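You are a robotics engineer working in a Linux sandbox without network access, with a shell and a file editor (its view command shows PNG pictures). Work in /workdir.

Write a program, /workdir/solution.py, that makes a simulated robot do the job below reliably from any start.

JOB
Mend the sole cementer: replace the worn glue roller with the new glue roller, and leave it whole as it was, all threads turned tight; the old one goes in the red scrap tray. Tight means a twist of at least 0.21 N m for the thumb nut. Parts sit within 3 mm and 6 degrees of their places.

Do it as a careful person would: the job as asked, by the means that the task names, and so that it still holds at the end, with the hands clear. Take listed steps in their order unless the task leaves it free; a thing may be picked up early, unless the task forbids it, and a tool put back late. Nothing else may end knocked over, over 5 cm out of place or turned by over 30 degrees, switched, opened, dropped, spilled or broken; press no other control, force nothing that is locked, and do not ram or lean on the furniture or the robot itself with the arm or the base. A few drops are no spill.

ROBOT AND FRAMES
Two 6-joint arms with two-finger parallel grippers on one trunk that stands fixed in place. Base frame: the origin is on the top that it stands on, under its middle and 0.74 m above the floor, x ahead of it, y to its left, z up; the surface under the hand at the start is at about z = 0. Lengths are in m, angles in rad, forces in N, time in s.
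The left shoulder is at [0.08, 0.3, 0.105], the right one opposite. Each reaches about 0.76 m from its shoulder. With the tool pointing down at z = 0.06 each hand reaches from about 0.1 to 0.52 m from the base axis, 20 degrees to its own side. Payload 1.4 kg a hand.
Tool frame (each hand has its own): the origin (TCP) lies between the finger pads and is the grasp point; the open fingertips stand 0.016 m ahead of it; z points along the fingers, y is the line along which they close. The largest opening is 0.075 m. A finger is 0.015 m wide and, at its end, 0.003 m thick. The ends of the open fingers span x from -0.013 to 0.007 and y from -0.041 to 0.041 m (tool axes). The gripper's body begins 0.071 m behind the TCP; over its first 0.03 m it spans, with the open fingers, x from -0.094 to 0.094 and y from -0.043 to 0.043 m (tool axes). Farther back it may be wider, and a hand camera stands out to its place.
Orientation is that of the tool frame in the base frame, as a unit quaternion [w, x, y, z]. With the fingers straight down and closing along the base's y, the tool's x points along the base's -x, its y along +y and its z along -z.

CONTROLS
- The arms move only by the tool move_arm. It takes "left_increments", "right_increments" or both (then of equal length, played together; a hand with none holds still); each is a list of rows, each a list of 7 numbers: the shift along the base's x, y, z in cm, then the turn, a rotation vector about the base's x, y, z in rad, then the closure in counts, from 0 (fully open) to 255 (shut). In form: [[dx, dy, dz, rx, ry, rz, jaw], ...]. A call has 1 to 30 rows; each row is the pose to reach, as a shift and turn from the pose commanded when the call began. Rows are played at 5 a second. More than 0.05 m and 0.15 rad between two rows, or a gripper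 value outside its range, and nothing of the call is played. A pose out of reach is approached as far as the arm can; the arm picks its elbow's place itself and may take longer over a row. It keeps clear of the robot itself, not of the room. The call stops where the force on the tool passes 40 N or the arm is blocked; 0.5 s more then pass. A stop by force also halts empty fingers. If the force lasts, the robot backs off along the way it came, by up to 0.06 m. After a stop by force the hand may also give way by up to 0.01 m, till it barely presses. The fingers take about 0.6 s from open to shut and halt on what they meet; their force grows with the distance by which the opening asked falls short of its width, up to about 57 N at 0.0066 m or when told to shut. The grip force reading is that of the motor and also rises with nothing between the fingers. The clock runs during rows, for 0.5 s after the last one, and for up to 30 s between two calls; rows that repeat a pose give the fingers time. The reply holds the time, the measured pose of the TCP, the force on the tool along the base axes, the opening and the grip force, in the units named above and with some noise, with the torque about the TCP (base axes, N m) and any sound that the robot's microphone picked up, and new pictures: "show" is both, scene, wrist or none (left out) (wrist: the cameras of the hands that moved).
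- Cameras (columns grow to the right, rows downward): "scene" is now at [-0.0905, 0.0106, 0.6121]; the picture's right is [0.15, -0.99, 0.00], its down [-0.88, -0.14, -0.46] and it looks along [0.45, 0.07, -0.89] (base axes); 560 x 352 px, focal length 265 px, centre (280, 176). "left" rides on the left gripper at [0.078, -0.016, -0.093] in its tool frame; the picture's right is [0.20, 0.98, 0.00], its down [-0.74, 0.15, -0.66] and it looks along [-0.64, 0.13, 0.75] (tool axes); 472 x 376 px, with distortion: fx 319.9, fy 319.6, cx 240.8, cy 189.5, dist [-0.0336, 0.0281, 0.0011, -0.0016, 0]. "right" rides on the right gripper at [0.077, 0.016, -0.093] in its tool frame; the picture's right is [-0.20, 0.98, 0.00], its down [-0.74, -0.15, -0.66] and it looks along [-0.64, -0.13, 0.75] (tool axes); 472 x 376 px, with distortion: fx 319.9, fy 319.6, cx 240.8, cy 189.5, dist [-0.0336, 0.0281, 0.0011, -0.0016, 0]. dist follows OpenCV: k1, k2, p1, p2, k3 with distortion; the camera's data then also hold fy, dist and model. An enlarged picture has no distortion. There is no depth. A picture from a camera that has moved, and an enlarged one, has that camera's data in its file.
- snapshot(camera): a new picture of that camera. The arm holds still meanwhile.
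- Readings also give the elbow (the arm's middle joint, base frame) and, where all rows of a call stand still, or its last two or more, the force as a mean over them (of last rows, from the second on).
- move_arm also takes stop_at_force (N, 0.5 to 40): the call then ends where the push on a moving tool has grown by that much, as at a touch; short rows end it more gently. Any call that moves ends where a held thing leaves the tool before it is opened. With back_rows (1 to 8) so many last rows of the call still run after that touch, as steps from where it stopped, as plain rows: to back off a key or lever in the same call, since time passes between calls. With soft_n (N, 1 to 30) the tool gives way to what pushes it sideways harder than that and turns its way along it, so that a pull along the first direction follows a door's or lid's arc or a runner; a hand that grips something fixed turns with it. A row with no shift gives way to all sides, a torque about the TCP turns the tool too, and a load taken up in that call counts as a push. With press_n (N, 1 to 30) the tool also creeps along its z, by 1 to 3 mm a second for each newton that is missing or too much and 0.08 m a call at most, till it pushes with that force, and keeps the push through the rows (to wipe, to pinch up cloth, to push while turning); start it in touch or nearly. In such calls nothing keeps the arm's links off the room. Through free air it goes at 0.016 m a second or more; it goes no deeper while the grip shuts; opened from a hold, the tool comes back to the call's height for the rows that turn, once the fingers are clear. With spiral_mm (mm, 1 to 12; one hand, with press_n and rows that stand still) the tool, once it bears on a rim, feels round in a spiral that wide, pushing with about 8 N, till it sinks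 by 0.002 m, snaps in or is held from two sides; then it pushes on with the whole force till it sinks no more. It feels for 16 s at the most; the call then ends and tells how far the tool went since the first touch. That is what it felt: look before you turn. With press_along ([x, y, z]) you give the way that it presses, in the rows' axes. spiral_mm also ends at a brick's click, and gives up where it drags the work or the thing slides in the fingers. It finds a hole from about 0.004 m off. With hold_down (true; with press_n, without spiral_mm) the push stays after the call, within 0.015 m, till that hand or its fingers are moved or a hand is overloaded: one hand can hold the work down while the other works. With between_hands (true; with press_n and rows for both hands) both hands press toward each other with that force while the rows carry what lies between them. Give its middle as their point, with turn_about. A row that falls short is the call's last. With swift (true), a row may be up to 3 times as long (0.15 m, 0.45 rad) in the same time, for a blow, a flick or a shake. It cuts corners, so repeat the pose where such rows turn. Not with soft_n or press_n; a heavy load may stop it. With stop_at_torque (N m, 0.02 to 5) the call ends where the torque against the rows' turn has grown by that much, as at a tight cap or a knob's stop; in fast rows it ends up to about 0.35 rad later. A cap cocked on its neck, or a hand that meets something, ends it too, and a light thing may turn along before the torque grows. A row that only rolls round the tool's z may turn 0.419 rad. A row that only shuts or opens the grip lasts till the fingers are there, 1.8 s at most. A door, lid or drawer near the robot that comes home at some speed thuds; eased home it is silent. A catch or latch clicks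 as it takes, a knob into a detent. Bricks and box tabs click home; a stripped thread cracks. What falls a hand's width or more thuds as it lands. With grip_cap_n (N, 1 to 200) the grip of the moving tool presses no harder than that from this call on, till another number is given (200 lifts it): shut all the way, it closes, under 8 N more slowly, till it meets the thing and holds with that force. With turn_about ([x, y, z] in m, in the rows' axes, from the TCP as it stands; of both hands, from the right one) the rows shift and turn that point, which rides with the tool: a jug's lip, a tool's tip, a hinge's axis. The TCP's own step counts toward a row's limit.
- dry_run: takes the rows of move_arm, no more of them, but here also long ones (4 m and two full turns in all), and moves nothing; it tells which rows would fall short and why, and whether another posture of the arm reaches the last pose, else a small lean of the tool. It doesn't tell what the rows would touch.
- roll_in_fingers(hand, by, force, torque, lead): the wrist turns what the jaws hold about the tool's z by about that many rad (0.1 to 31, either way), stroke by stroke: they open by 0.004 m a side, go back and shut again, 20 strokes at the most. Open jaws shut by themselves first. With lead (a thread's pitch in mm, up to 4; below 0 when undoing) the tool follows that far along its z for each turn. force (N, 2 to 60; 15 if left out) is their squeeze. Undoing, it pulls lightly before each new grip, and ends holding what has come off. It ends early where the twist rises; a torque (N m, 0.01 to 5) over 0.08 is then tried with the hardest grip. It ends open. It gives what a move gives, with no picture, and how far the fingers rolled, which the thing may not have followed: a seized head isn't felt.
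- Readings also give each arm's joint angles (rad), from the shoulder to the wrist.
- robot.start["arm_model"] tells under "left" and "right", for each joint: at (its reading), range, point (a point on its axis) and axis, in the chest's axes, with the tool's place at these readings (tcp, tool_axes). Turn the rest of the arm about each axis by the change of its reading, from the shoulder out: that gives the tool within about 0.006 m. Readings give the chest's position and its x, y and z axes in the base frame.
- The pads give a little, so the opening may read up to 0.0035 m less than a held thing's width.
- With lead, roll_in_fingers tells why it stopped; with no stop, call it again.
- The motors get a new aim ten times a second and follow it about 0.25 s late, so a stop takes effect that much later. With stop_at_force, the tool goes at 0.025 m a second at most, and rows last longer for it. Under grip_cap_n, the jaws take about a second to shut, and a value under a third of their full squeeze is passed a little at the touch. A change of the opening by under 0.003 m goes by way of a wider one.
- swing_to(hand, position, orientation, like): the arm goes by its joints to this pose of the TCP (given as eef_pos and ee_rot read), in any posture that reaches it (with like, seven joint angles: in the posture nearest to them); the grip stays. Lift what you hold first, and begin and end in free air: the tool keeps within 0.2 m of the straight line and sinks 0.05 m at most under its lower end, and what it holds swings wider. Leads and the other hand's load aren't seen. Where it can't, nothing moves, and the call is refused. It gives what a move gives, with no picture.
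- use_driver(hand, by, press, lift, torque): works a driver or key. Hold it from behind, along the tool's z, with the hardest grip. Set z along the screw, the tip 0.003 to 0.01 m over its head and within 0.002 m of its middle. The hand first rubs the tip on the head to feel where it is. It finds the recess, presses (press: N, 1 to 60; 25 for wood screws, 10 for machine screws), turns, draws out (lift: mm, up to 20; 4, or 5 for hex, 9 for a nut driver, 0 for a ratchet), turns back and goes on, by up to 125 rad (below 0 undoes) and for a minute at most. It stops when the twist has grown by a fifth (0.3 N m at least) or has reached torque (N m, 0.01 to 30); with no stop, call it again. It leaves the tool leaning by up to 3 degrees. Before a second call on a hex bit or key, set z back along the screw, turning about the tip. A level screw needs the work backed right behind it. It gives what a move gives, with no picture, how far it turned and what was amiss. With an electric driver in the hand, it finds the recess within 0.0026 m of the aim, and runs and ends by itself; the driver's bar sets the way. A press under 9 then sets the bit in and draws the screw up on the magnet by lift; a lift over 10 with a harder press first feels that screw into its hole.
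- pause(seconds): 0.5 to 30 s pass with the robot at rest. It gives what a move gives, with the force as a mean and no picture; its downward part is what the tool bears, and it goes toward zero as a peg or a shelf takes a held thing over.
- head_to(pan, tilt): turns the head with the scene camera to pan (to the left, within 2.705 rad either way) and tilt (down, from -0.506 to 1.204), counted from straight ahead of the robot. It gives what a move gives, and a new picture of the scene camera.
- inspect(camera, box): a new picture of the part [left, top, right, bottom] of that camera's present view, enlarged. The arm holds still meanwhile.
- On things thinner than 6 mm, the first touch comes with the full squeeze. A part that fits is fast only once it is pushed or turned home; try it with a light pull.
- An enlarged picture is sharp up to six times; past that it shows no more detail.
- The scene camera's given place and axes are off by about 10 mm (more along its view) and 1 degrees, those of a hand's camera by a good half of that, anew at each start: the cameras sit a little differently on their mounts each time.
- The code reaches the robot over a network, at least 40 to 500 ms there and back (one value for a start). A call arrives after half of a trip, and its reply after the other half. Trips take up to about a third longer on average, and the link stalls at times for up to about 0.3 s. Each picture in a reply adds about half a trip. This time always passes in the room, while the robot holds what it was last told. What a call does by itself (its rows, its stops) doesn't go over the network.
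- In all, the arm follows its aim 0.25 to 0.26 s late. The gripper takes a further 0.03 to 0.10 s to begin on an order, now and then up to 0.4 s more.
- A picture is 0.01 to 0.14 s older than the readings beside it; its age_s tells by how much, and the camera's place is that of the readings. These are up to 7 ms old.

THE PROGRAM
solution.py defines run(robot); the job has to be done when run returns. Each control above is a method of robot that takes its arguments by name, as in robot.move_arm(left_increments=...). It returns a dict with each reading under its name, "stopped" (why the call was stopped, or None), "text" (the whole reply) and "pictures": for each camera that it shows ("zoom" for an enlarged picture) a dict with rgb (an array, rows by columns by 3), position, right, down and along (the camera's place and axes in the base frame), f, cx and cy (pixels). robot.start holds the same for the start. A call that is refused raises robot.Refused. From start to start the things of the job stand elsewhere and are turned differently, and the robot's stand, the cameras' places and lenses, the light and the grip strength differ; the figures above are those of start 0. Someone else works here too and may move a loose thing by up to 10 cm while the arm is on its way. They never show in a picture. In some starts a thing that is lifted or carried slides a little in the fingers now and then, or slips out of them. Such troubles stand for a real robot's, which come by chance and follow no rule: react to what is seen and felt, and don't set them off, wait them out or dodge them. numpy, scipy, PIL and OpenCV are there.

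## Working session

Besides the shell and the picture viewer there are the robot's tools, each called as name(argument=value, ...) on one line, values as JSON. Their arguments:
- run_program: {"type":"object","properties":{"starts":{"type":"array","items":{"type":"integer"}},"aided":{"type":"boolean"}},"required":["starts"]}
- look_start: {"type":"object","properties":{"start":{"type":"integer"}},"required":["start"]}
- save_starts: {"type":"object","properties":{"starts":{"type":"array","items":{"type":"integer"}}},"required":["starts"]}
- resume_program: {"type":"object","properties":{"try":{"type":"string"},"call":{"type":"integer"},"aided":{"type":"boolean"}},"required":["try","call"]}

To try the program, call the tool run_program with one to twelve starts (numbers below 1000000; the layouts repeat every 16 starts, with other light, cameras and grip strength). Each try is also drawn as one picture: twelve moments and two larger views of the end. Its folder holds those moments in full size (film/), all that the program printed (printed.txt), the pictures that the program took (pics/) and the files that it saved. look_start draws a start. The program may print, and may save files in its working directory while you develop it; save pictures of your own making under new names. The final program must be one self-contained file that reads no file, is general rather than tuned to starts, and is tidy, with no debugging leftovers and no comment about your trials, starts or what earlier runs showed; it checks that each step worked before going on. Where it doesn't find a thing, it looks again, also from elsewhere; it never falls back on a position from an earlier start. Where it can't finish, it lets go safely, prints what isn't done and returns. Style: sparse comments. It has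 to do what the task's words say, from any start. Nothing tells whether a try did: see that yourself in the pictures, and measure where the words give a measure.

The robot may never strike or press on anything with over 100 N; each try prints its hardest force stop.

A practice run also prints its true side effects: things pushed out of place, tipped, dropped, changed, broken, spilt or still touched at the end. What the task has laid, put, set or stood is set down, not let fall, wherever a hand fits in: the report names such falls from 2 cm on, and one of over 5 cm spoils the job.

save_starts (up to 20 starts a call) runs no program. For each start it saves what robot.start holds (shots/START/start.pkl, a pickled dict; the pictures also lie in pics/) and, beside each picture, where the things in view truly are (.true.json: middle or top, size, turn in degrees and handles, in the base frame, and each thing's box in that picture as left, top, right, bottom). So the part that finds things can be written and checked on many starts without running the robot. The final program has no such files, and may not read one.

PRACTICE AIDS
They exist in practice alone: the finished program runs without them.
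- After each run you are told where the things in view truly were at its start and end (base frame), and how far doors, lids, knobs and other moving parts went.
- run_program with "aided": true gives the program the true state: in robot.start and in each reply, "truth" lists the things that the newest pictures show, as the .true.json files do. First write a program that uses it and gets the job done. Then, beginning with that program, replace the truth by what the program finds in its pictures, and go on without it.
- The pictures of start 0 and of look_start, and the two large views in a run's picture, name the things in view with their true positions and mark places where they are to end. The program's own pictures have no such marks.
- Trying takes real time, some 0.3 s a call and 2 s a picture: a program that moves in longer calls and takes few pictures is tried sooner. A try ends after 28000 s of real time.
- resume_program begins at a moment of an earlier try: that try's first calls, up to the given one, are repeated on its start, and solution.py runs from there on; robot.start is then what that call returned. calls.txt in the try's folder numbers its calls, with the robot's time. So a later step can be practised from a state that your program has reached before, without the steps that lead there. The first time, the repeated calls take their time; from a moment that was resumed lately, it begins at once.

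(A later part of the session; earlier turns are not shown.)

```bash
cd /workdir && cat src/e_world.py
```

```text
# ---------------------------------------------------------------- looking

def colour_mask(view, colour):
    r, g, b = np.moveaxis(view.rgb + 5, -1, 0)
    grey = (r < 1.4 * b) & (g < 1.12 * r) & (b < 1.3 * r)
    level = np.median(r)
    return dict(green=(g > 1.25 * r) & (g > 1.1 * b), red=(r > 2.4 * g) & (g < 1.5 * b),
                orange=(r > 1.85 * g) & (g > 1.7 * b), brass=(g > 2.6 * b) & (r < 2.2 * g),
                black=grey & (r < 0.6 * level), plate=grey & (r > 0.8 * level),
                steel=grey & (r > 0.6 * level))[colour].astype(np.uint8)


# A patch of colour: how unlikely it is, where it lies, the point of the thing that it shows, and to within how many mm.
Patch = namedtuple("Patch", "oddness spot middle doubt")


class Bench:
    """What is known of the things on the bench, and the ways to look at them."""

    def __init__(self, robot):
        self.link = Link(robot)
        left, right = self.arms = [Arm(self.link, name) for name in ("left", "right")]
        self.worn, self.new = GlueRoller("worn", left, (172, 130)), GlueRoller("new", right, (-30, -235))
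        self.nuts = [Nut(left, (170, -50)), Nut(right, (170, -145))]
        self.upper = [Block(right, (172, -235)), Block(left, (172, 40)), PressureRoller(right, (0, -235)),
                      Plate(left, (100, -3)), *self.nuts]
        self.frame = Thing("sole cementer", FRAME, [("green", (37, 20, 12), 170)],
                           riders=[(part.shape, part.seat) for part in (self.worn, *self.upper)])
        self.cradle = Thing("cradle", CRADLE, [("orange", (0, 0, 30), 68)], riders=[(self.new.shape, pose(Z * 0.03))])
        self.tray = Thing("scrap tray", TRAY, [("red", (0, 0, 15), 155)], twofold=True)
        self.leaflet = Thing("leaflet", LEAFLET, [("green", (-84, -154, 0), 45)], lies=[turn(Y * 54 * DEG) @ -Z])
        self.stand = Thing("robot", STAND, T=np.eye(4))
        self.loose = [self.tray, self.worn, self.new, *self.upper]
        self.parts = [self.frame, self.cradle, self.leaflet, self.stand, *self.loose]
        self.head_error = np.eye(4)
        self.wide = View(robot.start["pictures"]["scene"])

    def known(self, without=()):
        for arm in self.arms:
            if arm.load:
                arm.load.T = arm.T @ arm.load.held
        return [thing for thing in self.parts if thing.T is not None and thing not in without]

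    def bodies(self, without=()):
        return [(thing.shape, thing.T) for thing in self.known(without)]

    def home(self, part):
        return self.frame.T @ part.seat

    def misfit(self, part):
        """How far a part is from its seat, in the machine's axes."""
        return gap(part.aligned(inv(self.frame.T) @ part.T, part.seat), part.seat)

    def head_view(self, picture):
        view = View(picture)
        view.T = view.read @ self.head_error
        view.hidden = view.cover([cloud for arm in self.arms for cloud in arm.limbs()])
        return view

    def face(self, point):
        way = point - self.wide.eye
        pan, tilt = np.arctan2(way[1], way[0]), min(np.arctan2(-way[2], norm(way[:2])), 1.2)
        self.wide = self.head_view(self.link.call("head_to", pan=float(pan), tilt=float(tilt))["pictures"]["scene"])
        return self.wide

    def closeup(self, points, margin=1.1):
        if angle(points.mean(0) - self.wide.eye, self.wide.T[:3, 2]) > 24 * DEG:
            self.face(points.mean(0))
        pixels, size = self.wide.project(points), self.wide.size
        half = size / 2 * np.clip((np.ptp(pixels, axis=0) * margin / size).max(), 1 / 6, 1)
        middle = np.clip((pixels.min(0) + pixels.max(0)) / 2, half, size - half)
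        box = [int(round(edge)) for edge in (*(middle - half), *(middle + half))]
        return self.head_view(self.link.call("inspect", camera="scene", box=box)["pictures"]["zoom"])

    def hand_view(self, arm):
        view = View(self.link.call("snapshot", camera=arm.name)["pictures"][arm.name])
        view.T = arm.mount
        root = np.r_[FINGER[[0, 12]], [(-75, 2, -62), (6, 45, -62)]]
        pieces = FINGER[3:9], FINGER[[1, 3, 8, 10]], FINGER[[0, 1, 10, 11]], FINGER[[0, 11, 12]], root
        clouds = [points * MM for piece in pieces for points in fingers(arm.width, np.r_[piece, piece * [1, 0, 1]])]
        view.hidden = view.cover([*clouds, list(product((-0.1, 0), (-0.1, 0.1), [-0.064]))], 3)
        view.T = arm.T @ arm.mount
        return view

    def calibrate_mount(self, arm):
        """Tell from the fingers' silhouettes how the camera sits on the hand."""
        view = View(self.link.call("snapshot", camera=arm.name)["pictures"][arm.name])
        view.T = stated = inv(arm.read_pose()) @ view.read
        shape = [Outline("black", points) for points in fingers(arm.width)]
        fit = Fit([view], [(shape, np.eye(4))], stated, spread([3.5, 3.5, 7], 0.4))
        arm.mount = inv(fit.motion) @ stated
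        note("mount", arm.name, fit.match, fit.motion)
        return fit.match > 0.65

    def landmarks(self, but=None):
        """The bodies of the frame and of the parts that sit in it, and those of all else."""
        machine = [self.frame] + [part for part in self.loose if part.seated and part is not but]
        return [(part.shape, part.T) for part in machine], self.bodies(machine)

    def sight(self, arm):
        """Take a picture with the hand camera and correct the arm's pose by the machine in it."""
        view, T = self.hand_view(arm), arm.T
        bodies, others = self.landmarks()
        for width in (1.3, 2, 3):
            fit = Fit([view], bodies, pose(T[:3, 3]), width ** 2 * (arm.doubt() + np.diag(spread(1, 0.3) ** 2)), others)
            if fit.match > 0.5 and fit.count > 40:
                arm.learn(inv(fit.motion) @ T, fit.covariance)
                view.T = inv(fit.motion) @ view.T
                break
        note("sight", f"{arm.name} n={fit.count:.0f} w={width} sd={np.sqrt(np.diag(fit.covariance))[:3].max()/MM:.1f}", fit.match, pose(-fit.step[:3], turn(-fit.step[3:])), view, bodies, others)
        return view

    def watch(self, part):
        """A close view from the head of a part at the machine, set right by the machine in it."""
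        view = self.closeup(np.r_[apply(part.T, part.corners), apply(self.frame.T, self.frame.corners)], 1.05)
        bodies, others = self.landmarks(part)
        fit = Fit([view], bodies, self.frame.T, spread(3, 0.3), others)
        if fit.match > 0.4:
            view.T = inv(fit.motion) @ view.T
        note("watch", "", fit.match, pose(fit.step[:3], turn(fit.step[3:])))
        return view

    def measure(self, thing, views, doubt):
        """Fit a thing to the views; tell whether it was there."""
        others, fit = self.bodies([thing]), None
        for width in (1, 3):
            again = Fit(views, [(thing.shape, thing.T)], pose(thing.T[:3, 3], self.frame.T[:3, :3]), width * doubt, others)
            if not fit or again.match > fit.match + 0.05:
                fit = again
            if fit.match > 0.75:
                break
        found = fit.match > 0.42 and fit.count > 8
        for view in views:
            note("measure", f"{thing.name} n={fit.count:.0f}", fit.match, pose(fit.step[:3], turn(fit.step[3:])), view, [(thing.shape, fit.motion @ thing.T)], others)
        if found:
            thing.T = thing.aligned(fit.motion @ thing.T, thing.T)
            for arm in self.arms:
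                if arm.load is thing:
                    thing.held = inv(arm.T) @ thing.T
        check(self, thing)
        return found or fit.expected < 12

    def expect(self, thing, views, doubt):
        if not self.measure(thing, views, doubt):
            if all(arm.load is not thing for arm in self.arms):
                thing.lose()
            raise Trouble(f"the {thing.name} is not where it was")

    def settled(self, thing, T):
        """A pose set level on what lies under it, if that changes it little."""
        down = min(thing.lies, key=lambda lie: T[2, :3] @ lie)
        level = pose(T[:3, 3], swing(T[:3, :3] @ down, -Z) @ T[:3, :3])
        level = shifted(level, -Z * Relief(self.known([thing])).headroom(apply(level, thing.surface)))
        return level if norm(apply(level, thing.corners) - apply(T, thing.corners)).max() < 0.006 else T

    def confirm(self, thing):
        """Tell from the head whether a thing still lies where it was left."""
        thing.T = self.settled(thing, thing.T)
        view = self.closeup(apply(thing.T, thing.corners), 2)
        return self.measure(thing, [view], spread([2.5, 2.5, 0.3], [0.5, 0.5, 3]))

    def patches(self, view, thing):
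        """Patches of a thing's colours that nothing known accounts for."""
        found = []
        for colour, middle, size in thing.marks:
            alike = [apply(T, solid.corners()) for shape, T in self.bodies([thing]) for solid in shape
                     if solid.colour == "paper" or norm(tint(COLOURS[solid.colour]) - tint(COLOURS[colour])) < 0.15]
            mask = colour_mask(view, colour) & (1 - view.hidden) & (1 - view.cover(alike, 3))
            _, _, stats, centres = cv2.connectedComponentsWithStats(cv2.morphologyEx(mask, cv2.MORPH_CLOSE, np.ones((5, 5))))
            for area, spot in zip(stats[1:, 4], view.on_plane(centres, 0.03)[1:]):
                oddness = abs(np.log(area / (size * MM * view.f / norm(spot - view.eye)) ** 2))
                if oddness < 2.2 and abs(spot[0] - 0.25) < 0.4 and abs(spot[1]) < 0.65:
                    far = 0 if thing.last is None else norm(spot[:2] - thing.last[:2, 3]) / 0.2
                    found.append(Patch(oddness + far, spot, np.multiply(middle, MM), 2 + size * (1 + oddness) / 10))
        return found

    def guesses(self, view, thing, patch, down, ground):
        """Yield poses of a thing at rest that put its mark on a patch, with how well their edges fit."""
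        ray, others = patch.spot - view.eye, self.bodies([thing])
        line = view.eye + np.outer((np.arange(0.19, 0, -0.003) - view.eye[2]) / ray[2], ray)
        points = np.r_[thing.corners, thing.sample] - patch.middle
        yaws = np.arange(-180, 180, 12) * DEG
        if thing.twofold:
            yaws = yaws[::2] / 2 + (0 if thing.last is None else yaw_of(thing.last))
        if thing.axis is not None and abs(thing.axis @ down) > 0.99:
            yaws = [0]
        for yaw in yaws:
            R = turn(Z * yaw) @ swing(down, -Z)
            air = np.array([ground.headroom(line[:, None] + points @ R.T),
                            line[:, 2] + (points @ R[2]).min() - ground.under(line)])
            lands = (air[:, :-1] > 0.0015) & (air[:, 1:] <= 0.0015) & (air[:, 1:] > -0.005)
            for point in line[1:][lands.any(0)]:
                T = pose(point - R @ patch.middle, R)
                trace = Trace(view, thing.bodies(T), others)
                if len(trace.points) > 10:
                    tries = RNG.standard_normal((500, 6)) * spread([patch.doubt, patch.doubt, 0], [1, 1, 5])
                    reach = max(4, patch.doubt * MM / 4 * view.f / norm(point - view.eye))
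                    scores = trace.scores(pose(point), tries, reach) / (trace.weight[:260].sum() + 10)
                    step = tries[scores.argmax()]
                    yield scores.max(), thing.aligned(pose(point + step[:3], turn(step[3:])) @ pose(-point) @ T, T)

    def rate(self, view, thing, T, doubt):
        """Fit a pose to a view and rate it by its edges, the colours between them and how much of it shows."""
        others = self.bodies([thing])
        doubt = spread([doubt, doubt, 4], [thing.wobble, thing.wobble, 5])
        fit = Fit([view], thing.bodies(T), pose(T[:3, 3]), doubt, others)
        T = thing.aligned(fit.motion @ T, T)
        pixels = view.project(apply(T, thing.sample))
        (near, _, own, _), (far, _, behind, _) = (cast(view, pixels, bodies) for bodies in (thing.bodies(T), others))
        seen, tints = view.shows(pixels) & (near < far), view.lookup(view.tint, pixels)
        alike = (seen & (norm(tints - own) < norm(tints - behind) + 0.1)).sum() / (seen.sum() + 1)
        return fit.count / (fit.expected + 10) * min(1, alike / 0.7) * min(1, seen.mean() / 0.55) ** 0.5, T

    def find(self, view, thing, patch):
        """The pose of a thing that best explains a patch, with its rating."""
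        ground, results = Relief(self.known([thing])), [(0, None)]
        for down in thing.attitudes():
            guesses = sorted(self.guesses(view, thing, patch, down, ground), key=lambda guess: -guess[0])
            results += [self.rate(view, thing, T, 4 + patch.doubt / 3) for _, T in guesses[:3]]
        match, T = max(results, key=lambda result: result[0])
        note("find", f"{thing.name} odd={patch.oddness:.1f}", match, T, view, thing.bodies(T) if T is not None else None, self.bodies([thing]))
        return match, T

    def candidates(self, thing, view, enlarge=False):
        """Yield rated poses at which a view may show a thing."""
        places = []
        if thing.last is not None:
            if Relief(self.known([thing])).headroom(apply(thing.last, thing.surface)) < 0.01:
                places.append(self.settled(thing, thing.last))
            if isinstance(thing, Part) and norm((thing.last - self.home(thing))[:2, 3]) < 0.05:
                places.append(shifted(self.home(thing), Z * 0.004))
        for T in places:
            close = self.closeup(apply(T, thing.corners), 2) if enlarge else view
            match, T = self.rate(close, thing, T, 5)
            note("recall", thing.name, match, T, close, thing.bodies(T), self.bodies([thing]))
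            yield match, T
        for patch in sorted(self.patches(view, thing), key=lambda patch: patch.oddness)[:4]:
            around = patch.spot + unit(CUBE) * norm(thing.corners - patch.middle).max()
            yield self.find(self.closeup(around, 1.5) if enlarge else view, thing, patch)

    def survey(self, thing):
        """Yield what the head finds of a thing ahead and to either side."""
        for y in (0, 0.36, -0.36):
            middle = np.array([0.24, y, 0])
            view = self.face(middle)
            if isinstance(thing, Part):
                view = self.closeup(middle + CUBE * (0.22, 0.25, 0), 1)
            yield from self.candidates(thing, view, enlarge=thing is not self.leaflet)

    def choose(self, thing, candidates):
        """Take a thing to be at the best of some poses, or at the first that leaves no doubt."""
        best = 0.5
        for match, T in candidates:
            if match > best:
                best, chosen = match, T
            if best > 0.68:
                break
        if best > 0.5:
            thing.T = self.settled(thing, chosen)
        return best > 0.5

    def locate_things(self):
        """Find the machine, make its foot the world's level, and find what stands round it."""
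        if not self.choose(self.frame, self.survey(self.frame)):
            raise Trouble("the sole cementer is nowhere to be seen")
        T = self.frame.T
        view = self.closeup(apply(T, self.frame.corners))
        fit = Fit([view], self.frame.bodies(T), T, spread(8, 1.5))
        T = fit.motion @ T
        self.frame.T = pose(view.on_plane(view.project(T[:3, 3]), 0)[0], turn(Z * yaw_of(T)))
        self.head_error = inv(view.read) @ self.frame.T @ inv(T) @ view.T
        note("machine", "", fit.match, self.frame.T)
        for nut in self.nuts:
            heading = nut.arm.bearing(self.home(nut)[:3, 3]) + nut.arm.side * np.pi / 2
            nut.seat = spun(nut.seat, Z * (heading - yaw_of(T)))
        for part in (self.worn, *self.upper):
            part.T, part.seated = self.home(part), True
        for thing in (self.cradle, self.leaflet):
            self.choose(thing, self.survey(thing))
        if self.cradle.T is not None:
            self.new.T = shifted(self.cradle.T, Z * 0.03)
```

```bash
cd /workdir && cat src/f_job.py
```

```text
# ---------------------------------------------------------------- handling

def hump(values):
    """The lowest profile over the values that only rises and then only falls."""
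    return np.minimum(np.maximum.accumulate(values), np.maximum.accumulate(values[::-1])[::-1])


class Handler(Bench):
    """Picks things up, carries them and sets them down."""

    def travel(self, arm, goal, opening=None, clearance=0.012):
        """Go to above a pose, over everything in between, leaning the hand where the height needs it."""
        relief = Relief(self.known([arm.load]), 0.012)
        points = hand_surface(round(max(arm.width, opening or 0) / MM), hollow=False)
        if arm.load:
            points = np.r_[points, apply(arm.load.held, arm.load.surface)]
        way = arm.sweep(goal)
        tips = np.zeros(len(way))
        for _ in range(14):
            path = [arm.tipped(T, tip) for T, tip in zip(way, tips)]
            least = [T[2, 3] + max(0, clearance - relief.headroom(apply(T, points))) for T in path]
            heights = hump(maximum_filter1d(least, 3))
            path = [shifted(T, Z * (z - T[2, 3])) for T, z in zip([*path, path[-1]], [*heights, least[-1]])]
            short = np.array([not arm.reaches(T) for T in path[:-1]])
            if not short.any():
                say("travel", arm.name, "top %.0f end %.0f tip %.0f %.0f %.0f" % (heights.max() / MM, least[-1] / MM, tips[0] / DEG, tips.max() / DEG, tips[-1] / DEG))
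                return arm.move(path[0], *path[:-1], *path[-2:], opening=opening)
            tips = hump(tips + short * 3 * DEG)
        raise Trouble(f"a place is out of the {arm.name} arm's reach")

    def rest(self, arm):
        goal = pose(arm.shoulder * [1, 1, 0] + (0.22, 0.03 * arm.side, 0.17), hand_down(0, 10 * DEG))
        if not arm.opening:
            arm.grip(min(arm.width + 0.016, arm.OPEN))
        if norm(gap(goal, arm.T)[:2]) > 0.03 or arm.T[2, 3] < 0.14:
            self.travel(arm, goal)

    def get_bearings(self, arm):
        """Look at the machine from three sides to learn how far the arm's readings are off."""
        middle, sure = self.frame.T[:3, 3], self.calibrate_mount(arm)
        for aside, degrees in ((0, -20), (0.03, 35), (-0.04, -50)):
            heading = arm.bearing(middle) + arm.side * degrees * DEG
            place = middle + turn(Z * arm.bearing(middle)) @ (-0.035, -arm.side * aside, 0.2)
            self.travel(arm, pose(place, hand_down(heading, 15 * DEG)), clearance=0.02 if arm.sightings else 0.045)
            sure = sure or self.calibrate_mount(arm)
            self.sight(arm)
        if len(arm.sightings) < 2:
            raise Trouble(f"the {arm.name} hand's camera does not find the machine")

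    def at_machine(self, part):
        """Whether a part is in, on or over the machine's upright frame."""
        return (abs(apply(inv(self.frame.T) @ part.T, part.surface)[:, :2]) < (0.034, 0.07)).all(1).any()

    def views(self, arm, part):
        return [self.sight(arm)] + ([self.watch(part)] if self.at_machine(part) else [])

    def scout(self, thing):
        """Yield what the head and then the hand cameras find of a thing."""
        hints = [] if thing.last is None else [(0.5, thing.last)]
        for hint in self.survey(thing):
            hints.append(hint)
            yield hint
        places = [T[:3, 3] for match, T in sorted(hints, key=lambda hint: -hint[0])[:3] if match > 0.3]
        ring = apply(self.frame.T, [(0.12, -0.05, 0), (0, -0.14, 0), (-0.08, 0, 0), (0, 0, 0), (0, 0.16, 0),
                                    (0.14, 0.1, 0), (0.12, 0.3, 0), (0.12, -0.2, 0), (0.05, -0.35, 0)])
        for place in [*places, *ring]:
            arm = min(self.arms, key=lambda arm: norm(place - arm.shoulder))
            heading = arm.bearing(place)
            goal = pose(place * [1, 1, 0] + turn(Z * heading) @ (-0.07, 0, 0.17), hand_down(heading, 0))
            if arm.reaches(arm.tipped(goal, 15 * DEG)):
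                self.travel(arm, goal, arm.OPEN, clearance=0.04)
                view = self.sight(arm)
                self.rest(arm)
                yield from self.candidates(thing, view)

    def take_stock(self):
        """Make sure where every loose thing is."""
        for thing in self.loose:
            if thing.T is not None and not thing.seated and not self.confirm(thing):
                thing.lose()
        for thing in self.loose:
            if thing.T is None:
                if not self.choose(thing, self.scout(thing)):
                    raise Trouble(f"the {thing.name} is nowhere to be seen")
                if isinstance(thing, Part):
                    thing.judge(self.misfit(thing))
                check(self, thing)

    def holds(self, part, grips):
        """Yield the part's poses, and the grips on them, that the open hand can come down to."""
        relief = Relief(self.known())
        for T, grip in product(part.spins(part.T), grips):
            tool = T @ grip.tool
            if tool[2, 2] < -0.55 and abs(tool[2, 1]) < 0.6:
                if relief.headroom(apply(tool, hand_surface(grip.opening))) > 0.001:
                    yield T, grip

    def handy(self, part):
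        """Whether a part lies so that its own arm can take it with the usual grip."""
        misfit = self.misfit(part)
        if norm(misfit[:2]) < 0.005 and norm(misfit[3:]) < 10 * DEG:
            part.T = part.aligned(part.T, self.home(part))
            return True
        for T, grip in self.holds(part, [part.usual]):
            if part.arm.serves(T[:3, 3]) and part.arm.reaches(T @ grip.tool):
                part.T = T
                return True
        return False

    @staticmethod
    def righting(part, T, tool, opening, leeway):
        """The rank and attitude of the most upright lie in which a part can be set down from a grip."""
        points = apply(tool, hand_corners(opening))
        for rank, (down, short) in enumerate(product(part.lies, (0, 6, 12))):
            R = swing(T[:3, :3] @ down, -Z, short * DEG) @ T[:3, :3]
            if (points @ R[2]).min() + leeway > (part.corners @ R[2]).min() and abs(tool[:3, 1] @ R[2]) < 0.47:
                return rank, R
        return 99, T[:3, :3]

    def plan(self, part):
        """The arm and grip with which to take a part that is to lie handy beside the machine."""
        if self.handy(part):
            return part.arm, part.usual
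        options = []
        for spare, cost in ((18, 0), (32, 0.3), (10, 1.5)):
            for T, grip in self.holds(part, part.grips(spare)):
                rank, R = self.righting(part, T, grip.tool, grip.opening, -0.001)
                slant = max((T @ grip.tool)[2, 2], R[2] @ grip.tool[:3, 2])
                off_centre = norm(apply(grip.tool, np.multiply(part.pad, MM)) - part.centroid) / 0.1
                options.append((rank + cost + slant + off_centre, T, grip))
        for (_, T, grip), arm in product(sorted(options, key=lambda option: option[0])[:150], (part.arm, *self.arms)):
            if arm.serves(T[:3, 3]) and arm.reaches(T @ grip.tool) and arm.reaches(shifted(T @ grip.tool, Z * 0.03)):
                part.T = T
                say("plan", arm.name, "cost %.2f" % _, len(options), grip.width, grip.opening, (T @ grip.tool)[:3, 2] * 100)
                return arm, grip
        raise Trouble(f"the {part.name} lies where no hand can take it")

    def room(self, arm):
        """A pose on free, flat ground near its spot for what an arm holds."""
        part, tool = arm.load, inv(arm.load.held)
        relief = Relief(self.known([part]), 0.008)
        _, R = self.righting(part, part.T, tool, part.gripped.opening, 0.005)
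        R = turn(Z * (yaw_of(self.frame.T @ part.aligned(part.seat, np.eye(4))) - yaw_of(R))) @ R
        steps = 0.1 * np.sinh(np.linspace(-2, 2, 41))
        options = product(range(-180, 180, 30), steps, steps)
        for degrees, x, y in sorted(options, key=lambda option: abs(option[0]) / 600 + norm(option[1:])):
            T = pose(apply(self.frame.T, (*part.spot + (x, y), 0)), turn(Z * degrees * DEG) @ R)
            ground = relief.under(apply(T, np.r_[part.corners, part.sample]))
            if arm.serves(T[:3, 3]) and 0.08 < T[0, 3] < 0.45 and ground.max() < min(ground.min() + 0.003, 0.02):
                T = part.resting(T, np.median(ground))
                points = apply(T @ tool, hand_surface(part.gripped.opening))
                if (relief.under(points) <= np.maximum(points[:, 2], ground.max())).all() and arm.reaches(T @ tool):
                    say("room", degrees, x / MM, y / MM)
                    return T
        raise Trouble(f"there is no room for the {part.name}")

    def reach_for(self, arm, part, grip):
        """Bring the open fingers round a part, looking at it on the way."""
        looks = [(0.03, spread([8, 8, 3], [2, 2, 8])), (0.012, spread([3, 3, 2], [2, 2, 3]))]
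        for clearance, doubt in looks[1:] if part.seated else looks:
            self.travel(arm, part.T @ grip.tool, grip.opening * MM, clearance)
            if part.seated:
                self.sight(arm)
            else:
                self.expect(part, self.views(arm, part), doubt)
        goal = part.T @ grip.tool
        arm.move(shifted(goal, Z * min(0.02, arm.T[2, 3] - goal[2, 3])), goal, pace=0.015)
        view = self.sight(arm)
        if not part.seated:
            self.expect(part, [view], spread([2, 2, 1], 1.5))
        arm.settle(part.T @ grip.tool, [np.multiply(part.pad, MM)])

    @staticmethod
    def seize(arm, part, grip):
        arm.grip(0)
        say("seized", part.name, arm.width, arm.reading("gripper_force"))
        if not 0.85 * grip.width - 1 < arm.width / MM < grip.width + 4:
            raise Trouble(f"the fingers miss the {part.name}")
        part.held, part.gripped = inv(arm.T) @ part.T, grip

    def take(self, arm, part, grip):
        self.reach_for(arm, part, grip)
        if isinstance(part, Nut) and part.seated:
            self.unscrew(part)
        else:
            self.seize(arm, part, grip)
        arm.load, arm.load_width, part.seated = part, arm.width, False
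        self.lift(arm)
        self.expect(part, self.views(arm, part), spread(2, 3))

    def lift(self, arm):
        """Raise the load until it is clear of what stood round it."""
        part, start = arm.load, arm.T
        height = 0.011 - Relief(self.known([part]), 0.006).headroom(apply(part.T, part.surface))
        for rise in np.linspace(0, height, int(np.ceil(max(height, 0) / 0.02)) + 1)[1:]:
            goal = shifted(start, Z * rise)
            arm.move(goal, pace=0.008, touch=True)
            say("lift", mmdeg(gap(arm.T, goal)), arm.reading("contact_force"), arm.width)
            if goal[2, 3] - arm.T[2, 3] > 0.012 and arm.reaches(goal):
                self.wiggle(arm, goal, 0.004)
                if goal[2, 3] - arm.T[2, 3] > 0.012:
                    self.let_go(arm)
                    raise Trouble(f"the {part.name} is stuck")

    @staticmethod
    def wiggle(arm, goal, radius):
        angles = np.arange(1, 19) * np.pi / 3
        path = [nudged(goal, np.r_[np.cos(a), np.sin(a), 0, 0, 0, 3 * np.sin(1.5 * a)] * radius * a / angles[-1])
                for a in angles]
        arm.move(*path, goal, touch=True)

    def set_down(self, arm, T):
        part = arm.load
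        self.travel(arm, T @ inv(part.held))
        self.measure(part, [self.sight(arm)], spread(1, 2))
        self.lower(arm, T @ inv(part.held))

    def lower(self, arm, goal):
        """Sink until the ground bears the load, and let go."""
        arm.move(shifted(goal, Z * 0.008), pace=0.015)
        arm.settle(shifted(goal, Z * 0.006), within=1.5 * MM, tries=2)
        for sink in np.arange(0.003, 0.025, 0.003):
            arm.move(shifted(goal, -Z * sink), pace=0.004, touch=True)
            say("down", sink, mmdeg(gap(arm.T, goal)), arm.reading("contact_force"))
            if arm.T[2, 3] - goal[2, 3] + sink > 0.003:
                break
        self.let_go(arm)

    def let_go(self, arm):
        part = arm.load
        arm.move(arm.T, touch=True)
        part.T, arm.load = arm.T @ part.held, None
        arm.grip(part.gripped.opening * MM)
        self.travel(arm, arm.T)
        self.expect(part, self.views(arm, part), spread(3, 3))
        part.judge(self.misfit(part))

    def park(self, part):
        arm, grip = self.plan(part)
        self.take(arm, part, grip)
        self.set_down(arm, self.room(arm))

    def stand_back(self):
        for arm in self.arms:
            if arm.load:
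                self.lift(arm)
                self.set_down(arm, self.room(arm))
            self.rest(arm)


# ---------------------------------------------------------------- the job

class Mechanic(Handler):
    """Takes the machine apart and puts it together again."""

    def line_up(self, arm):
        """Carry the load over its seat and see how it sits in the fingers."""
        part = arm.load
        self.travel(arm, self.home(part) @ inv(part.held))
        self.expect(part, self.views(arm, part), spread(3, 4))
        part.held = part.aligned(part.held, inv(part.usual.tool))
        slide = gap(inv(part.held), part.usual.tool)
        say("slide", mmdeg(slide))
        if norm(slide[:3] * (1, 0.6, 1)) > 0.009 or norm(slide[3:]) > 8 * DEG:
            raise Trouble(f"the {part.name} sits askew in the fingers")
        goal = self.home(part) @ inv(part.held)
        above = shifted(goal, Z * (arm.T[2, 3] - goal[2, 3] - 0.004))
        if arm.reaches(above):
            arm.settle(above, apply(part.held, part.corners), 2 * MM)

    def hover(self, arm, gate, scatter):
        """Hold the load just above a narrow place on the way to its seat; give the tool's pose for the seat."""
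        part = arm.load
        arm.move(shifted(self.home(part) @ inv(part.held), Z * (gate + 0.007)), pace=0.01, touch=True)
        self.expect(part, self.views(arm, part), spread(1, 1))
        seat = shifted(self.home(part) @ inv(part.held), np.r_[RNG.normal(0, scatter, 2), 0])
        arm.move(shifted(seat, Z * (gate + 0.003)), pace=0.004)
        arm.settle(shifted(seat, Z * (gate + 0.0025)), apply(part.held, part.corners))
        say("hover", mmdeg(gap(arm.T @ part.held, self.home(part))))
        return seat

    @staticmethod
    def lag(arm, goal):
        """How far the highest corner of the load has stayed above its place."""
        corners = apply(arm.load.held, arm.load.corners)
        return (apply(arm.T, corners) - apply(goal, corners))[:, 2].max()

    def push(self, arm, goal, allowed):
        arm.move(goal, pace=0.004, touch=True)
        say("push %.1f" % (self.lag(arm, goal) / MM), mmdeg(gap(arm.T @ arm.load.held, self.home(arm.load))), arm.reading("contact_force"))
        if self.lag(arm, goal) > allowed:
            self.wiggle(arm, shifted(goal, Z * (self.lag(arm, goal) - 0.004)), 0.004)
            arm.move(goal, pace=0.004, touch=True)
            say("wiggled %.1f" % (self.lag(arm, goal) / MM), mmdeg(gap(arm.T @ arm.load.held, self.home(arm.load))), arm.reading("contact_force"))
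        return self.lag(arm, goal) <= allowed

    def insert(self, arm):
        part = arm.load
        self.line_up(arm)
        for gate, end in zip(part.gates, [*np.add(part.gates[1:], 0.007), -0.003]):
            for attempt in range(8):
                seat = self.hover(arm, gate, 0.15 * attempt * MM)
                heights = np.linspace(gate - 0.008, end, int((gate - end) / 0.018) + 2)
                if all(self.push(arm, shifted(seat, Z * z), 0.0055) for z in heights) or self.lag(arm, seat) < 0.004:
                    break
            else:
                raise Trouble(f"the {part.name} does not go into its place")
        self.let_go(arm)
        if not part.seated:
            raise Trouble(f"the {part.name} does not sit right")

    def on_stud(self, nut, heading, rise=0.0):
        """The tool's pose round a nut on its stud; heading counts from the middle of the wrist's range."""
        return spun(shifted(self.home(nut), Z * (nut.slack + rise)), Z * heading) @ nut.wrench

    def heading(self, nut):
        return yaw_of(nut.arm.T @ inv(self.on_stud(nut, 0)))

    def scope(self, nut):
        """How far the hand can swing about the stud to either side."""
        for limit in np.array([88, 75, 60]) * DEG:
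            if all(nut.arm.reaches(self.on_stud(nut, side * limit, nut.THREAD - nut.slack + 0.006)) for side in SIDES):
                return limit
        return 45 * DEG

    def stroke(self, nut, end, rise=0.0, step=0.125, **options):
        headings = np.linspace(self.heading(nut), end, int(abs(end - self.heading(nut)) / step) + 2)[1:]
        nut.T = shifted(self.home(nut), Z * nut.slack)
        return nut.arm.follow([self.on_stud(nut, heading, rise) for heading in headings], **options)

    def regrip(self, nut, heading, look):
        """Open the fingers, swing back and grip the nut anew."""
        if not nut.arm.opening:
            nut.arm.grip(0.042)
        nut.wrench = nut.usual.tool
        self.stroke(nut, heading, step=0.25, swift=True)
        if look:
            self.sight(nut.arm)
            check(self, nut)
            self.stroke(nut, heading)
        self.seize(nut.arm, nut, nut.usual)

    def comes_off(self, nut):
        """Pull lightly at a gripped nut."""
        arm, heading = nut.arm, self.heading(nut)
        self.stroke(nut, heading, 0.011, touch=True)
        say("pull %.1f" % (((arm.T @ nut.held)[2, 3] - nut.T[2, 3]) / MM), arm.width, arm.reading("contact_force"))
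        if (arm.T @ nut.held)[2, 3] - self.home(nut)[2, 3] - nut.slack > 0.005:
            return True
        self.stroke(nut, heading, touch=True)
        return False

    def unscrew(self, nut):
        nut.tight, nut.wrench = False, nut.usual.tool
        scope = self.scope(nut)
        for count in range(int(12 * np.pi / scope)):
            self.regrip(nut, -scope, count % 4 == 0)
            self.stroke(nut, scope, 0.002, touch=True)
            nut.slack = min(nut.slack + 0.95 * nut.PITCH * scope / np.pi, nut.THREAD)
            if nut.slack > nut.THREAD - nut.PITCH and self.comes_off(nut):
                say("strokes", count + 1, scope / DEG)
                nut.held = nut.aligned(nut.held, inv(nut.usual.tool))
                return
        raise Trouble("the thumb nut does not come off")

    def start_thread(self, nut):
        """Press the held nut on its stud and turn it until it withstands a light pull."""
        arm = nut.arm
        for attempt in range(6):
            self.line_up(arm)
            seat = self.hover(arm, nut.gates[0], 0.15 * attempt * MM)
            nut.slack, nut.wrench = nut.THREAD, inv(nut.held)
            self.push(arm, shifted(seat, Z * (nut.slack - 0.002)), 0.0035)
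            self.stroke(nut, -self.scope(nut), -0.003, touch=True)
            say("turned", mmdeg(gap(arm.T @ nut.held, self.home(nut))), arm.reading("ft_torque") * 100)
            if not self.comes_off(nut):
                arm.load, nut.seated = None, True
                return
        raise Trouble("the thumb nut does not take the thread")

    def screw_down(self, nut):
        nut.wrench = nut.usual.tool
        arm, scope = nut.arm, self.scope(nut)
        for count in range(int(10 * np.pi / scope)):
            nut.slack = max(nut.slack - 0.95 * nut.PITCH * scope / np.pi, 0)
            self.regrip(nut, scope, count % 4 == 0)
            if self.stroke(nut, -scope, -0.001, touch=True, stop_at_torque=0.12)["stopped"]:
                nut.tight = self.tighten(nut, -scope - 4 * DEG)
                if nut.tight:
                    break
        say("strokes", count + 1, scope / DEG)
        arm.grip(0.042)
        self.stroke(nut, 0, step=0.25, swift=True)
        self.travel(arm, arm.T)
        self.expect(nut, self.views(arm, nut), spread([1, 1, 3], 1))
        nut.judge(self.misfit(nut))
        if not nut.tight:
            raise Trouble("the thumb nut does not come tight")

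    def tighten(self, nut, end):
        """Turn on in small steps until the twist, less the joints' friction, is well over what is asked."""
        twists = [0]
        for heading in np.arange(self.heading(nut), end, -4 * DEG)[1:]:
            self.stroke(nut, heading, -0.001, touch=True)
            twists.append(nut.arm.reading("ft_torque")[2])
            say("twist %.0f" % (heading / DEG), twists[-1], "j6 %.1f" % (nut.arm.lead[5] / DEG), nut.arm.width)
            if min(twists[-2:]) > 0.42:
                return True
        return False

    def fit(self, part):
        if part.seated:
            self.reach_for(part.arm, part, part.usual)
        else:
            self.take(part.arm, part, part.usual)
        if not isinstance(part, Nut):
            return self.insert(part.arm)
        if not part.seated:
            self.start_thread(part)
        self.screw_down(part)

    def in_tray(self, arm):
        """The pose in the middle of the tray for what an arm holds."""
        part = arm.load
        poses = [part.resting(spun(self.tray.T, Z * flip), self.tray.T[2, 3] + 0.004) for flip in (0, np.pi)]
        return min(poses, key=lambda T: abs(arm.joints_for(T @ inv(part.held), arm.zero)[5]))

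    def scrap(self, part):
        arm = part.arm
        self.take(arm, part, part.usual)
        for _ in range(3):
            T = self.in_tray(arm)
            self.travel(arm, shifted(T @ inv(part.held), Z * 0.05))
            self.expect(self.tray, [self.sight(arm)], spread([10, 10, 2], [0.5, 0.5, 5]))
            if norm(gap(T, self.in_tray(arm))[:2]) < 0.012:
                break
        self.set_down(arm, self.in_tray(arm))

    def done(self, part):
        if part is not self.worn:
            return part.seated and (part not in self.nuts or part.tight)
        if part.T is None or self.tray.T is None:
            return False
        return (abs(apply(inv(self.tray.T) @ part.T, part.corners)) < (0.062, 0.117, 0.06)).all()

    def undone(self):
        return [part for part in (self.worn, self.new, *self.upper) if not self.done(part)]

    def next_step(self):
        """What to do next, and with what, going by how things lie."""
        for arm in self.arms:
            if len(arm.sightings) < 2:
                return self.get_bearings, arm
        part, *later = self.undone()
        if part is not self.worn or self.at_machine(part):
            for other in reversed(self.upper):
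                if other.seat[2, 3] > part.seat[2, 3] and self.at_machine(other) and other.T[2, 3] > 0.075:
                    return self.park, other
        for other in [part] if part is self.worn else [part, *later]:
            if not self.handy(other) or (other is not part and not other.seated and self.at_machine(other)):
                return self.park, other
        return (self.scrap if part is self.worn else self.fit), part

    def mend(self):
        self.locate_things()
        setbacks = Counter()
        for _ in staged(self, range(60)):
            try:
                self.stand_back()
                if all(arm.mount is not None for arm in self.arms):
                    self.take_stock()
                if not self.undone():
                    return
                action, subject = self.next_step()
                say("-----", action.__name__, subject.name)
                action(subject)
            except Trouble as trouble:
                say("TROUBLE", trouble)
                setbacks[str(trouble)] += 1
                if setbacks[str(trouble)] > 4:
                    raise
        raise Trouble("too much went wrong")

    def give_up(self):
        """Set down whatever is held, right where it is, and take the hands away."""
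        for arm in self.arms:
            with suppress(Trouble):
                if arm.load:
                    drop = Relief(self.known([arm.load])).headroom(apply(arm.load.T, arm.load.surface))
                    self.lower(arm, shifted(arm.T, -Z * drop))
            with suppress(Trouble):
                self.rest(arm)


def run(robot):
    mechanic = Mechanic(robot)
    try:
        mechanic.mend()
        print("The glue roller is replaced, both thumb nuts are tight and the worn roller lies in the scrap tray.")
    except Trouble as trouble:
        mechanic.give_up()
        print(f"Not finished: {trouble}. Not in place or not tight:", ", ".join(part.name for part in mechanic.undone()))
```

```bash
cd /workdir && cat devfoot.py build.sh resume.py lg.sh dev.py errs.py show.py; ls runs | tail -30
```

```text
# ---- dev
import pickle, re, time, traceback, copy
np.set_printoptions(precision=1, suppress=True, linewidth=200)
LOG = []; NOTES = []; LINES = []; TRUTH = {}
def say(*a):
    LINES.append(f"[{len(LOG)}] " + " ".join(str(x) for x in a))
def mmdeg(s): return np.r_[s[:3] / MM, s[3:] / DEG]
def note(kind, name, match, T=None, view=None, bodies=None, others=()):
    say(f"#{len(NOTES)}" if view is not None and bodies else "", kind, name, "%.2f" % match, mmdeg(gap(T, np.eye(4))) if T is not None else "")
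    if view is not None and bodies:
        pack = lambda bs: [([(type(s).__name__, s.__dict__) for s in sh], T) for sh, T in bs]
        NOTES.append(dict(kind=kind, name=name, match=match, call=view.call, cam=view.cam, T=view.T.copy(), hidden=cv2.imencode('.png', view.hidden)[1], bodies=pack(bodies), others=pack(others)))
_vi = View.__init__
def _vinit(self, p):
    _vi(self, p); self.call, self.cam = p.get('call'), p.get('cam')
View.__init__ = _vinit
def truth(name):
    return [(np.round(np.array(t['centre']) * 1e3).astype(int).tolist(), t['yaw'], t['tilt']) for t in TRUTH.get('last', []) if t['name'] == name and 'centre' in t]
STATES = {}
def check(b, part):
    T = pose([.175, .07, 0]) @ inv(b.frame.T) @ part.T; c = apply(T, (part.corners.min(0) + part.corners.max(0)) / 2)
    ts = [t for t in TRUTH.get('last', []) if t['name'] == part.name and 'centre' in t]
    mine = f"at {c / MM} rot {rotvec(T[:3, :3]) / DEG}"
    if not ts: return say('   check', part.name, mine)
    t = min(ts, key=lambda t: norm(t['centre'] - c))
    say('   check', part.name, mine, 'err', (c - t['centre']) / MM, 'true yaw/tilt', t['yaw'], t['tilt'])
AK = 'q aim bias play travel opening sightings mount states inverse weights load_width'.split()
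PK = 'T last held seated slack tight wrench seat'.split()
def staged(b, rounds):
    first = 0
    if globals().get('RESUME'):
        s = RESUME['state']; first = s['k']
        for a, d in zip(b.arms, s['arms']): a.__dict__.update(d); a.load = b.parts[d['load']] if d['load'] is not None else None
        for p, d in zip(b.parts, s['parts']): p.__dict__.update(d); p.gripped = d['gripped'] and Grip(*d['gripped'])
        b.__dict__.update(s['bench'])
    for k in list(rounds)[first:]:
        STATES[k] = copy.deepcopy(dict(k=k, call=len(LOG), readings={x: y for x, y in b.link.readings.items() if x != 'pictures'},
            bench={x: y for x, y in b.__dict__.items() if isinstance(y, np.ndarray)},
            arms=[{**{x: getattr(a, x) for x in AK if hasattr(a, x)}, 'load': b.parts.index(a.load) if a.load else None} for a in b.arms],
            parts=[{**{x: getattr(p, x) for x in PK if hasattr(p, x)}, 'gripped': getattr(p, 'gripped', None) and tuple(p.gripped)} for p in b.parts]))
        if k > globals().get('LAST', 99): raise KeyboardInterrupt
        say(f"===== round {k} t={b.link.readings['time']}")
        yield k
if globals().get('RESUME'): Mechanic.locate_things = lambda s: None
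class Spy:
    def __init__(s, r):
        s.r = r; s.start = r.start; s.Refused = r.Refused
        if globals().get('RESUME'): s.start = {**RESUME['state']['readings'], **r.start, **s.snapshot(camera='scene')}
    def __getattr__(s, name):
        def f(**k):
            r = getattr(s.r, name)(**k)
            for c, p in r.get('pictures', {}).items(): p['call'], p['cam'] = len(LOG), c
            q = dict(r); q['pictures'] = {c: {**p, 'rgb': cv2.imencode('.jpg', np.ascontiguousarray(p['rgb'][..., ::-1]), [1, 97, cv2.IMWRITE_JPEG_SAMPLING_FACTOR, cv2.IMWRITE_JPEG_SAMPLING_FACTOR_444])[1]} for c, p in r.get('pictures', {}).items()}
            LOG.append((name, k, q))
            if name not in ('snapshot', 'inspect'): TRUTH['last'] = []
            if r.get('truth') and r.get('pictures'): TRUTH['last'] = TRUTH.get('last', []) + [t for t in r['truth'] if t not in TRUTH.get('last', [])]
            ex = [l for l in r['text'].split('\n') if not re.match(r'(left_|right_|chest|time|head|left joints allow|right joints allow|taken|[\d.]+ times|.*mean over)', l)]
            if ex or r['stopped']: say('   >>', name, r['stopped'], ex)
            return r
        return f
_run = globals().get('trial') or run
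def run(robot):
    t0 = time.time(); c0 = time.process_time()
    spy = Spy(robot)
    try: _run(spy)
    except KeyboardInterrupt: pass
    except Exception: say(traceback.format_exc()); print('CRASH')
    finally:
        say('real %.0f cpu %.0f' % (time.time() - t0, time.process_time() - c0))
        open('log.txt', 'w').write('\n'.join(LINES) + '\n')
        pickle.dump(dict(start={k: v for k, v in spy.start.items()}, log=LOG, notes=NOTES, states=STATES), open('log.pkl', 'wb'))
#!/bin/bash
cd /workdir; cat src/*.py $1 devfoot.py > solution.py; python3 -m py_compile solution.py
# resume.py RUNGLOB step [last] [first] -> writes res.py (give it to build.sh), prints the call number
import sys,glob,pickle,base64,zlib
d=glob.glob('runs/'+sys.argv[1])[-1]; R=pickle.load(open(d+'/log.pkl','rb')); s=R['states'][int(sys.argv[2])]
n=len(open(d+'/calls.txt').read().strip().split('\n')); last=int(open(d+'/calls.txt').read().strip().split('\n')[-1].split()[0])
D=dict(state=s)
if len(sys.argv)>4: D['first']=int(sys.argv[4])
open('res.py','w').write(f"\nimport pickle,base64,zlib\nRESUME=pickle.loads(zlib.decompress(base64.b64decode({base64.b64encode(zlib.compress(pickle.dumps(D)))!r})))\nLAST={sys.argv[3] if len(sys.argv)>3 else 99}\n")
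print(d,'call',s['call']+last-len(R['log']))
#!/bin/bash
# lg.sh RUN [exclude-regex]
grep -v "${2:-travel\| watch }" runs/$1/log.txt | cut -c1-190 | sed 's/  */ /g; s/\[ /[/g; s/ \]/]/g; s/true yaw.tilt//' | awk '{k=$0; sub(/#[0-9]+/,"",k); if(k!=p) print; p=k}'
import glob,pickle,sys,time
for _f in sorted(glob.glob('/workdir/src/*.py')): exec(compile(open(_f).read(),_f,'exec'))
np.set_printoptions(precision=2,suppress=True,linewidth=200)
M0=pose([.175,.07,0])
def whole(m):
    F,P,N,B=m
    return [(F,M0),(P,shifted(M0,[0,0,.132])),(N,shifted(M0,[.024,.066,.1335])),(N,shifted(M0,[-.024,-.066,.1335])),(B,shifted(M0,[0,.084,.094])),(B,M0@pose([0,-.084,.094],turn(Z*np.pi)))]
def draw(view,bodies,others=(),sc=2,gam=0.75,label=''):
    im=cv2.resize((255*(np.clip(view.rgb,0,255)/255)**gam).astype(np.uint8)[...,::-1],None,fx=sc,fy=sc,interpolation=cv2.INTER_CUBIC)
    cs,_=cv2.findContours(cv2.resize(view.hidden,None,fx=sc,fy=sc),cv2.RETR_LIST,cv2.CHAIN_APPROX_SIMPLE); cv2.drawContours(im,cs,-1,(255,0,255),1)
    t=Trace(view,bodies,others); o,c=t.measure(3)
    for p,oo,cc in zip(t.pixels,o,c):
        cv2.circle(im,tuple(int(round(x*16)) for x in (p+.5)*sc-.5),16,(0,255,0) if abs(oo)<1.5 and cc>.4 else (0,0,255),-1,cv2.LINE_AA,4)
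    cv2.putText(im,label,(3,14),0,0.5,(0,255,255),1)
    return im
def mont(ims,nc,out='tmp/a.png'):
    H=max(i.shape[0] for i in ims); W=max(i.shape[1] for i in ims); nr=(len(ims)+nc-1)//nc
    M=np.zeros((nr*H,nc*W,3),np.uint8)
    for k,im in enumerate(ims): M[k//nc*H:k//nc*H+im.shape[0],k%nc*W:k%nc*W+im.shape[1]]=im
    cv2.imwrite(out,M)
def tcp(r,h):
    q=r[h+'_ee_rot']; return pose(r[h+'_eef_pos'],Rotation.from_quat([*q[1:],q[0]]).as_matrix())
def mmdeg(s): return np.r_[s[:3]/MM,s[3:]/DEG]
def fk2(m,q):
    T=pose([0,0,.105]); ax=[];pt=[]
    for a,p,q0,qq in zip(m['axis'],m['point'],m['at'],q):
        a=np.array(a,float);p=np.array(p)
        if not a.any(): continue
        a=unit(a); ax.append(T[:3,:3]@a); pt.append(apply(T,p)); R=turn(a*(qq-q0)); T=T@pose(p-R@p,R)
    T=T@pose(m['tcp'],turn(rotvec(np.array(m['tool_axes']).T))); ax=np.array(ax);pt=np.array(pt)
    return T,np.c_[np.cross(ax,T[:3,3]-pt),ax].T,ax,pt
def move_pts(P,idx,B0,B1):
    S0=[(s,T) for sh,T in B0 for s in sh]; S1=[(s,T) for sh,T in B1 for s in sh]; Q=P.copy()
    for k in np.unique(idx):
        (a,Ta),(b,Tb)=S0[k],S1[k]; m=idx==k; l=apply(inv(Ta),P[m])-a.centre
        if isinstance(a,Outline):
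            l=l+a.centre; d=np.diff(a.points,axis=0); u=np.clip(((l[:,None]-a.points[:-1])*d).sum(-1)/(d*d).sum(-1),0,1)
            j=norm(a.points[:-1]+u[...,None]*d-l[:,None]).argmin(1); u=u[np.arange(len(j)),j][:,None]
            l=b.points[j]*(1-u)+b.points[j+1]*u-b.centre
        elif isinstance(a,Box): l=l/a.half*b.half
        else: l=l*(a.along*b.half/a.half+(1-a.along)*b.radius/a.radius)
        Q[m]=apply(Tb,l+b.centre)
    return Q
def bundle(items,p,free,iters=(4,3,3,2),ps=2.0,anchor=None):
    """items: (view, fn(p)->bodies)"""
    p0=dict(p); n=len(free)
    for reach in iters:
        H=np.eye(n)/ps**2; g=np.array([(p0[k]-p[k])/ps**2 for k in free]); keep=[]; cache={}; rr=[]
        for item in items:
            group=item if isinstance(item,list) else [item]; parts=[]
            for v,fn in group[::-1]:
                v.T=group[0][0].T
                if fn not in cache: cache[fn]=(fn(p),[fn({**p,k:p[k]+.01}) for k in free])
                B0,Bs=cache[fn]; t=Trace(v,B0,getattr(v,'others',()),pitch=4); o,c=t.measure(reach)
                w=t.weight*c/(1+(o/(reach*.4))**2)**2/4
                A=np.einsum('ni,nik->nk',t.across,t.flow(v.T))
                B=np.array([((v.project(move_pts(t.points,t.solid,B0,b))-t.pixels)*t.across).sum(1)/.01 for b in Bs]).T
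                parts.append((o,w,A,B))
            o,w,A,B=[np.concatenate(x) for x in zip(*parts)]
            Ai=np.linalg.inv(A.T@(A*w[:,None])+np.diag((spread(3,1) if anchor is None else anchor)**-2)); AB=A.T@(B*w[:,None]); Ao=A.T@(w*o)
            if anchor is not None: Ao=Ao+gap(inv(v.read)@v.T,np.eye(4))/anchor**2
            H+=B.T@(B*w[:,None])-AB.T@Ai@AB; g+=B.T@(w*o)-AB.T@Ai@Ao; keep.append((v,Ai,AB,Ao)); rr.append(np.sqrt((w*o*o).sum()/w.sum()))
        d=np.linalg.solve(H,g)
        for k,x in zip(free,d): p[k]+=x
        for v,Ai,AB,Ao in keep:
            s=Ai@(Ao-AB@d); v.T=v.T@inv(pose(s[:3],turn(s[3:])))
        print('rms %.3f'%np.mean(rr),end=' ')
    print('\n'+' '.join(f'{k}={p[k]:.1f}({s:.1f})' for k,s in zip(free,np.sqrt(np.diag(np.linalg.inv(H))))))
def q6(r,h): return np.delete(np.array(r[h+'_joint angles'],float),2)
def ik2(m,T,q):
    q=q.copy()
    for _ in range(12):
        T0,J,_,_=fk2(m,np.insert(q,2,0)); q+=np.linalg.solve(J,gap(T,T0))
    return q
def note(*a,**k): pass
def say(*a): print(*a)
def loadrun(d):
    d=glob.glob(f'/workdir/runs/{d}')[-1]; return pickle.load(open(d+'/log.pkl','rb'))
def getview(R,call,cam=None):
    ps=R['log'][call][2]['pictures']; p=dict(ps[cam] if cam else list(ps.values())[0]); p['rgb']=cv2.imdecode(p['rgb'],1)[...,::-1]; return View(p)
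def unpack(bs):
    out=[]
    for sh,T in bs:
        S=[]
        for n,d in sh: o=object.__new__(globals()[n]); o.__dict__.update(d); S.append(o)
        out.append((S,T))
    return out
def getnote(R,i):
    n=R['notes'][i]; v=getview(R,n['call'],n['cam']); v.T=n['T']; v.hidden=cv2.imdecode(n['hidden'],0); return v,unpack(n['bodies']),unpack(n['others'])
def check(*a): pass
class FakeLink:
    def __init__(s,r): s.readings=dict(r)
class FakeRobot:
    def __init__(s,r): s.start=r
def restore(R,k):
    s=R['states'][k]; b=Mechanic(FakeRobot({**s['readings'],'pictures':R['start']['pictures']}))
    for a,d in zip(b.arms,s['arms']): a.__dict__.update(d); a.load=b.parts[d['load']] if d['load'] is not None else None
    for p,d in zip(b.parts,s['parts']): p.__dict__.update(d); p.gripped=d['gripped'] and Grip(*d['gripped'])
    b.__dict__.update(s['bench']); return b
import sys,glob,re,numpy as np
from collections import defaultdict
np.set_printoptions(precision=1,suppress=True,linewidth=220)
D=defaultdict(list)
for f in sorted(glob.glob(f'runs/{sys.argv[1]}*/log.txt')):
    act='?'; cnt=defaultdict(int)
    for l in open(f):
        if '=====' in l: act='stock'; cnt=defaultdict(int)
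        if '-----' in l: act=l.split()[2]; cnt=defaultdict(int)
        m=re.search(r'measure (.*) n=\d+ ([\d.]+)',l)
        if m: match=float(m[2])
        m=re.search(r'check (.*) at .* err \[(.*?)\]',l)
        if m and match:
            cnt[m[1]]+=1; D[(m[1],act,cnt[m[1]] if act!='stock' else 0)].append([*map(float,m[2].split()),match]); match=None
for k in sorted(D):
    a=np.array(D[k])
    if len(a)>2: print('%-17s %-6s %d n=%3d'%(*k,len(a)),'mean',a[:,:3].mean(0),'sd',a[:,:3].std(0),'max',abs(a[:,:3]).max(0),'match %.2f min %.2f'%(a[:,3].mean(),a[:,3].min()))
# show.py RUNGLOB ncols scale items...   item: N (note overlay), rN (note raw), cN (call picture raw)
from dev import *
R=loadrun(sys.argv[1]); nc=int(sys.argv[2]); sc=float(sys.argv[3]); ims=[]
for a in sys.argv[4:]:
    if '_' in a: R=loadrun(a); continue
    if a[0] in 'rc':
        v=getnote(R,int(a[1:]))[0] if a[0]=='r' else getview(R,int(a[1:])-1)
        p=R['log'][v.call if hasattr(v,'call') else (R['notes'][int(a[1:])]['call'] if a[0]=='r' else int(a[1:])-1)][2]['pictures']; im=cv2.imdecode(list(p.values())[0]['rgb'],1)
        im=cv2.resize((255*(im/255)**.75).astype(np.uint8),None,fx=sc,fy=sc,interpolation=cv2.INTER_CUBIC); cv2.putText(im,a,(3,14),0,.5,(0,255,255),1); ims.append(im)
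    else: n=R['notes'][int(a)]; ims.append(draw(*getnote(R,int(a)),sc=sc,label=f"{a} {n['kind']} {n['match']:.2f}"))
mont(ims,nc)
009_start3
009_start4
010_start6
011_start1
011_start6
012_start6
013_start6
014_start2
014_start3
015_start100
015_start101
015_start102
015_start103
015_start104
015_start105
015_start106
015_start107
015_start108
015_start109
015_start110
015_start111
016_start1
017_start112
017_start113
017_start114
017_start115
017_start116
017_start117
017_start118
017_start119
```

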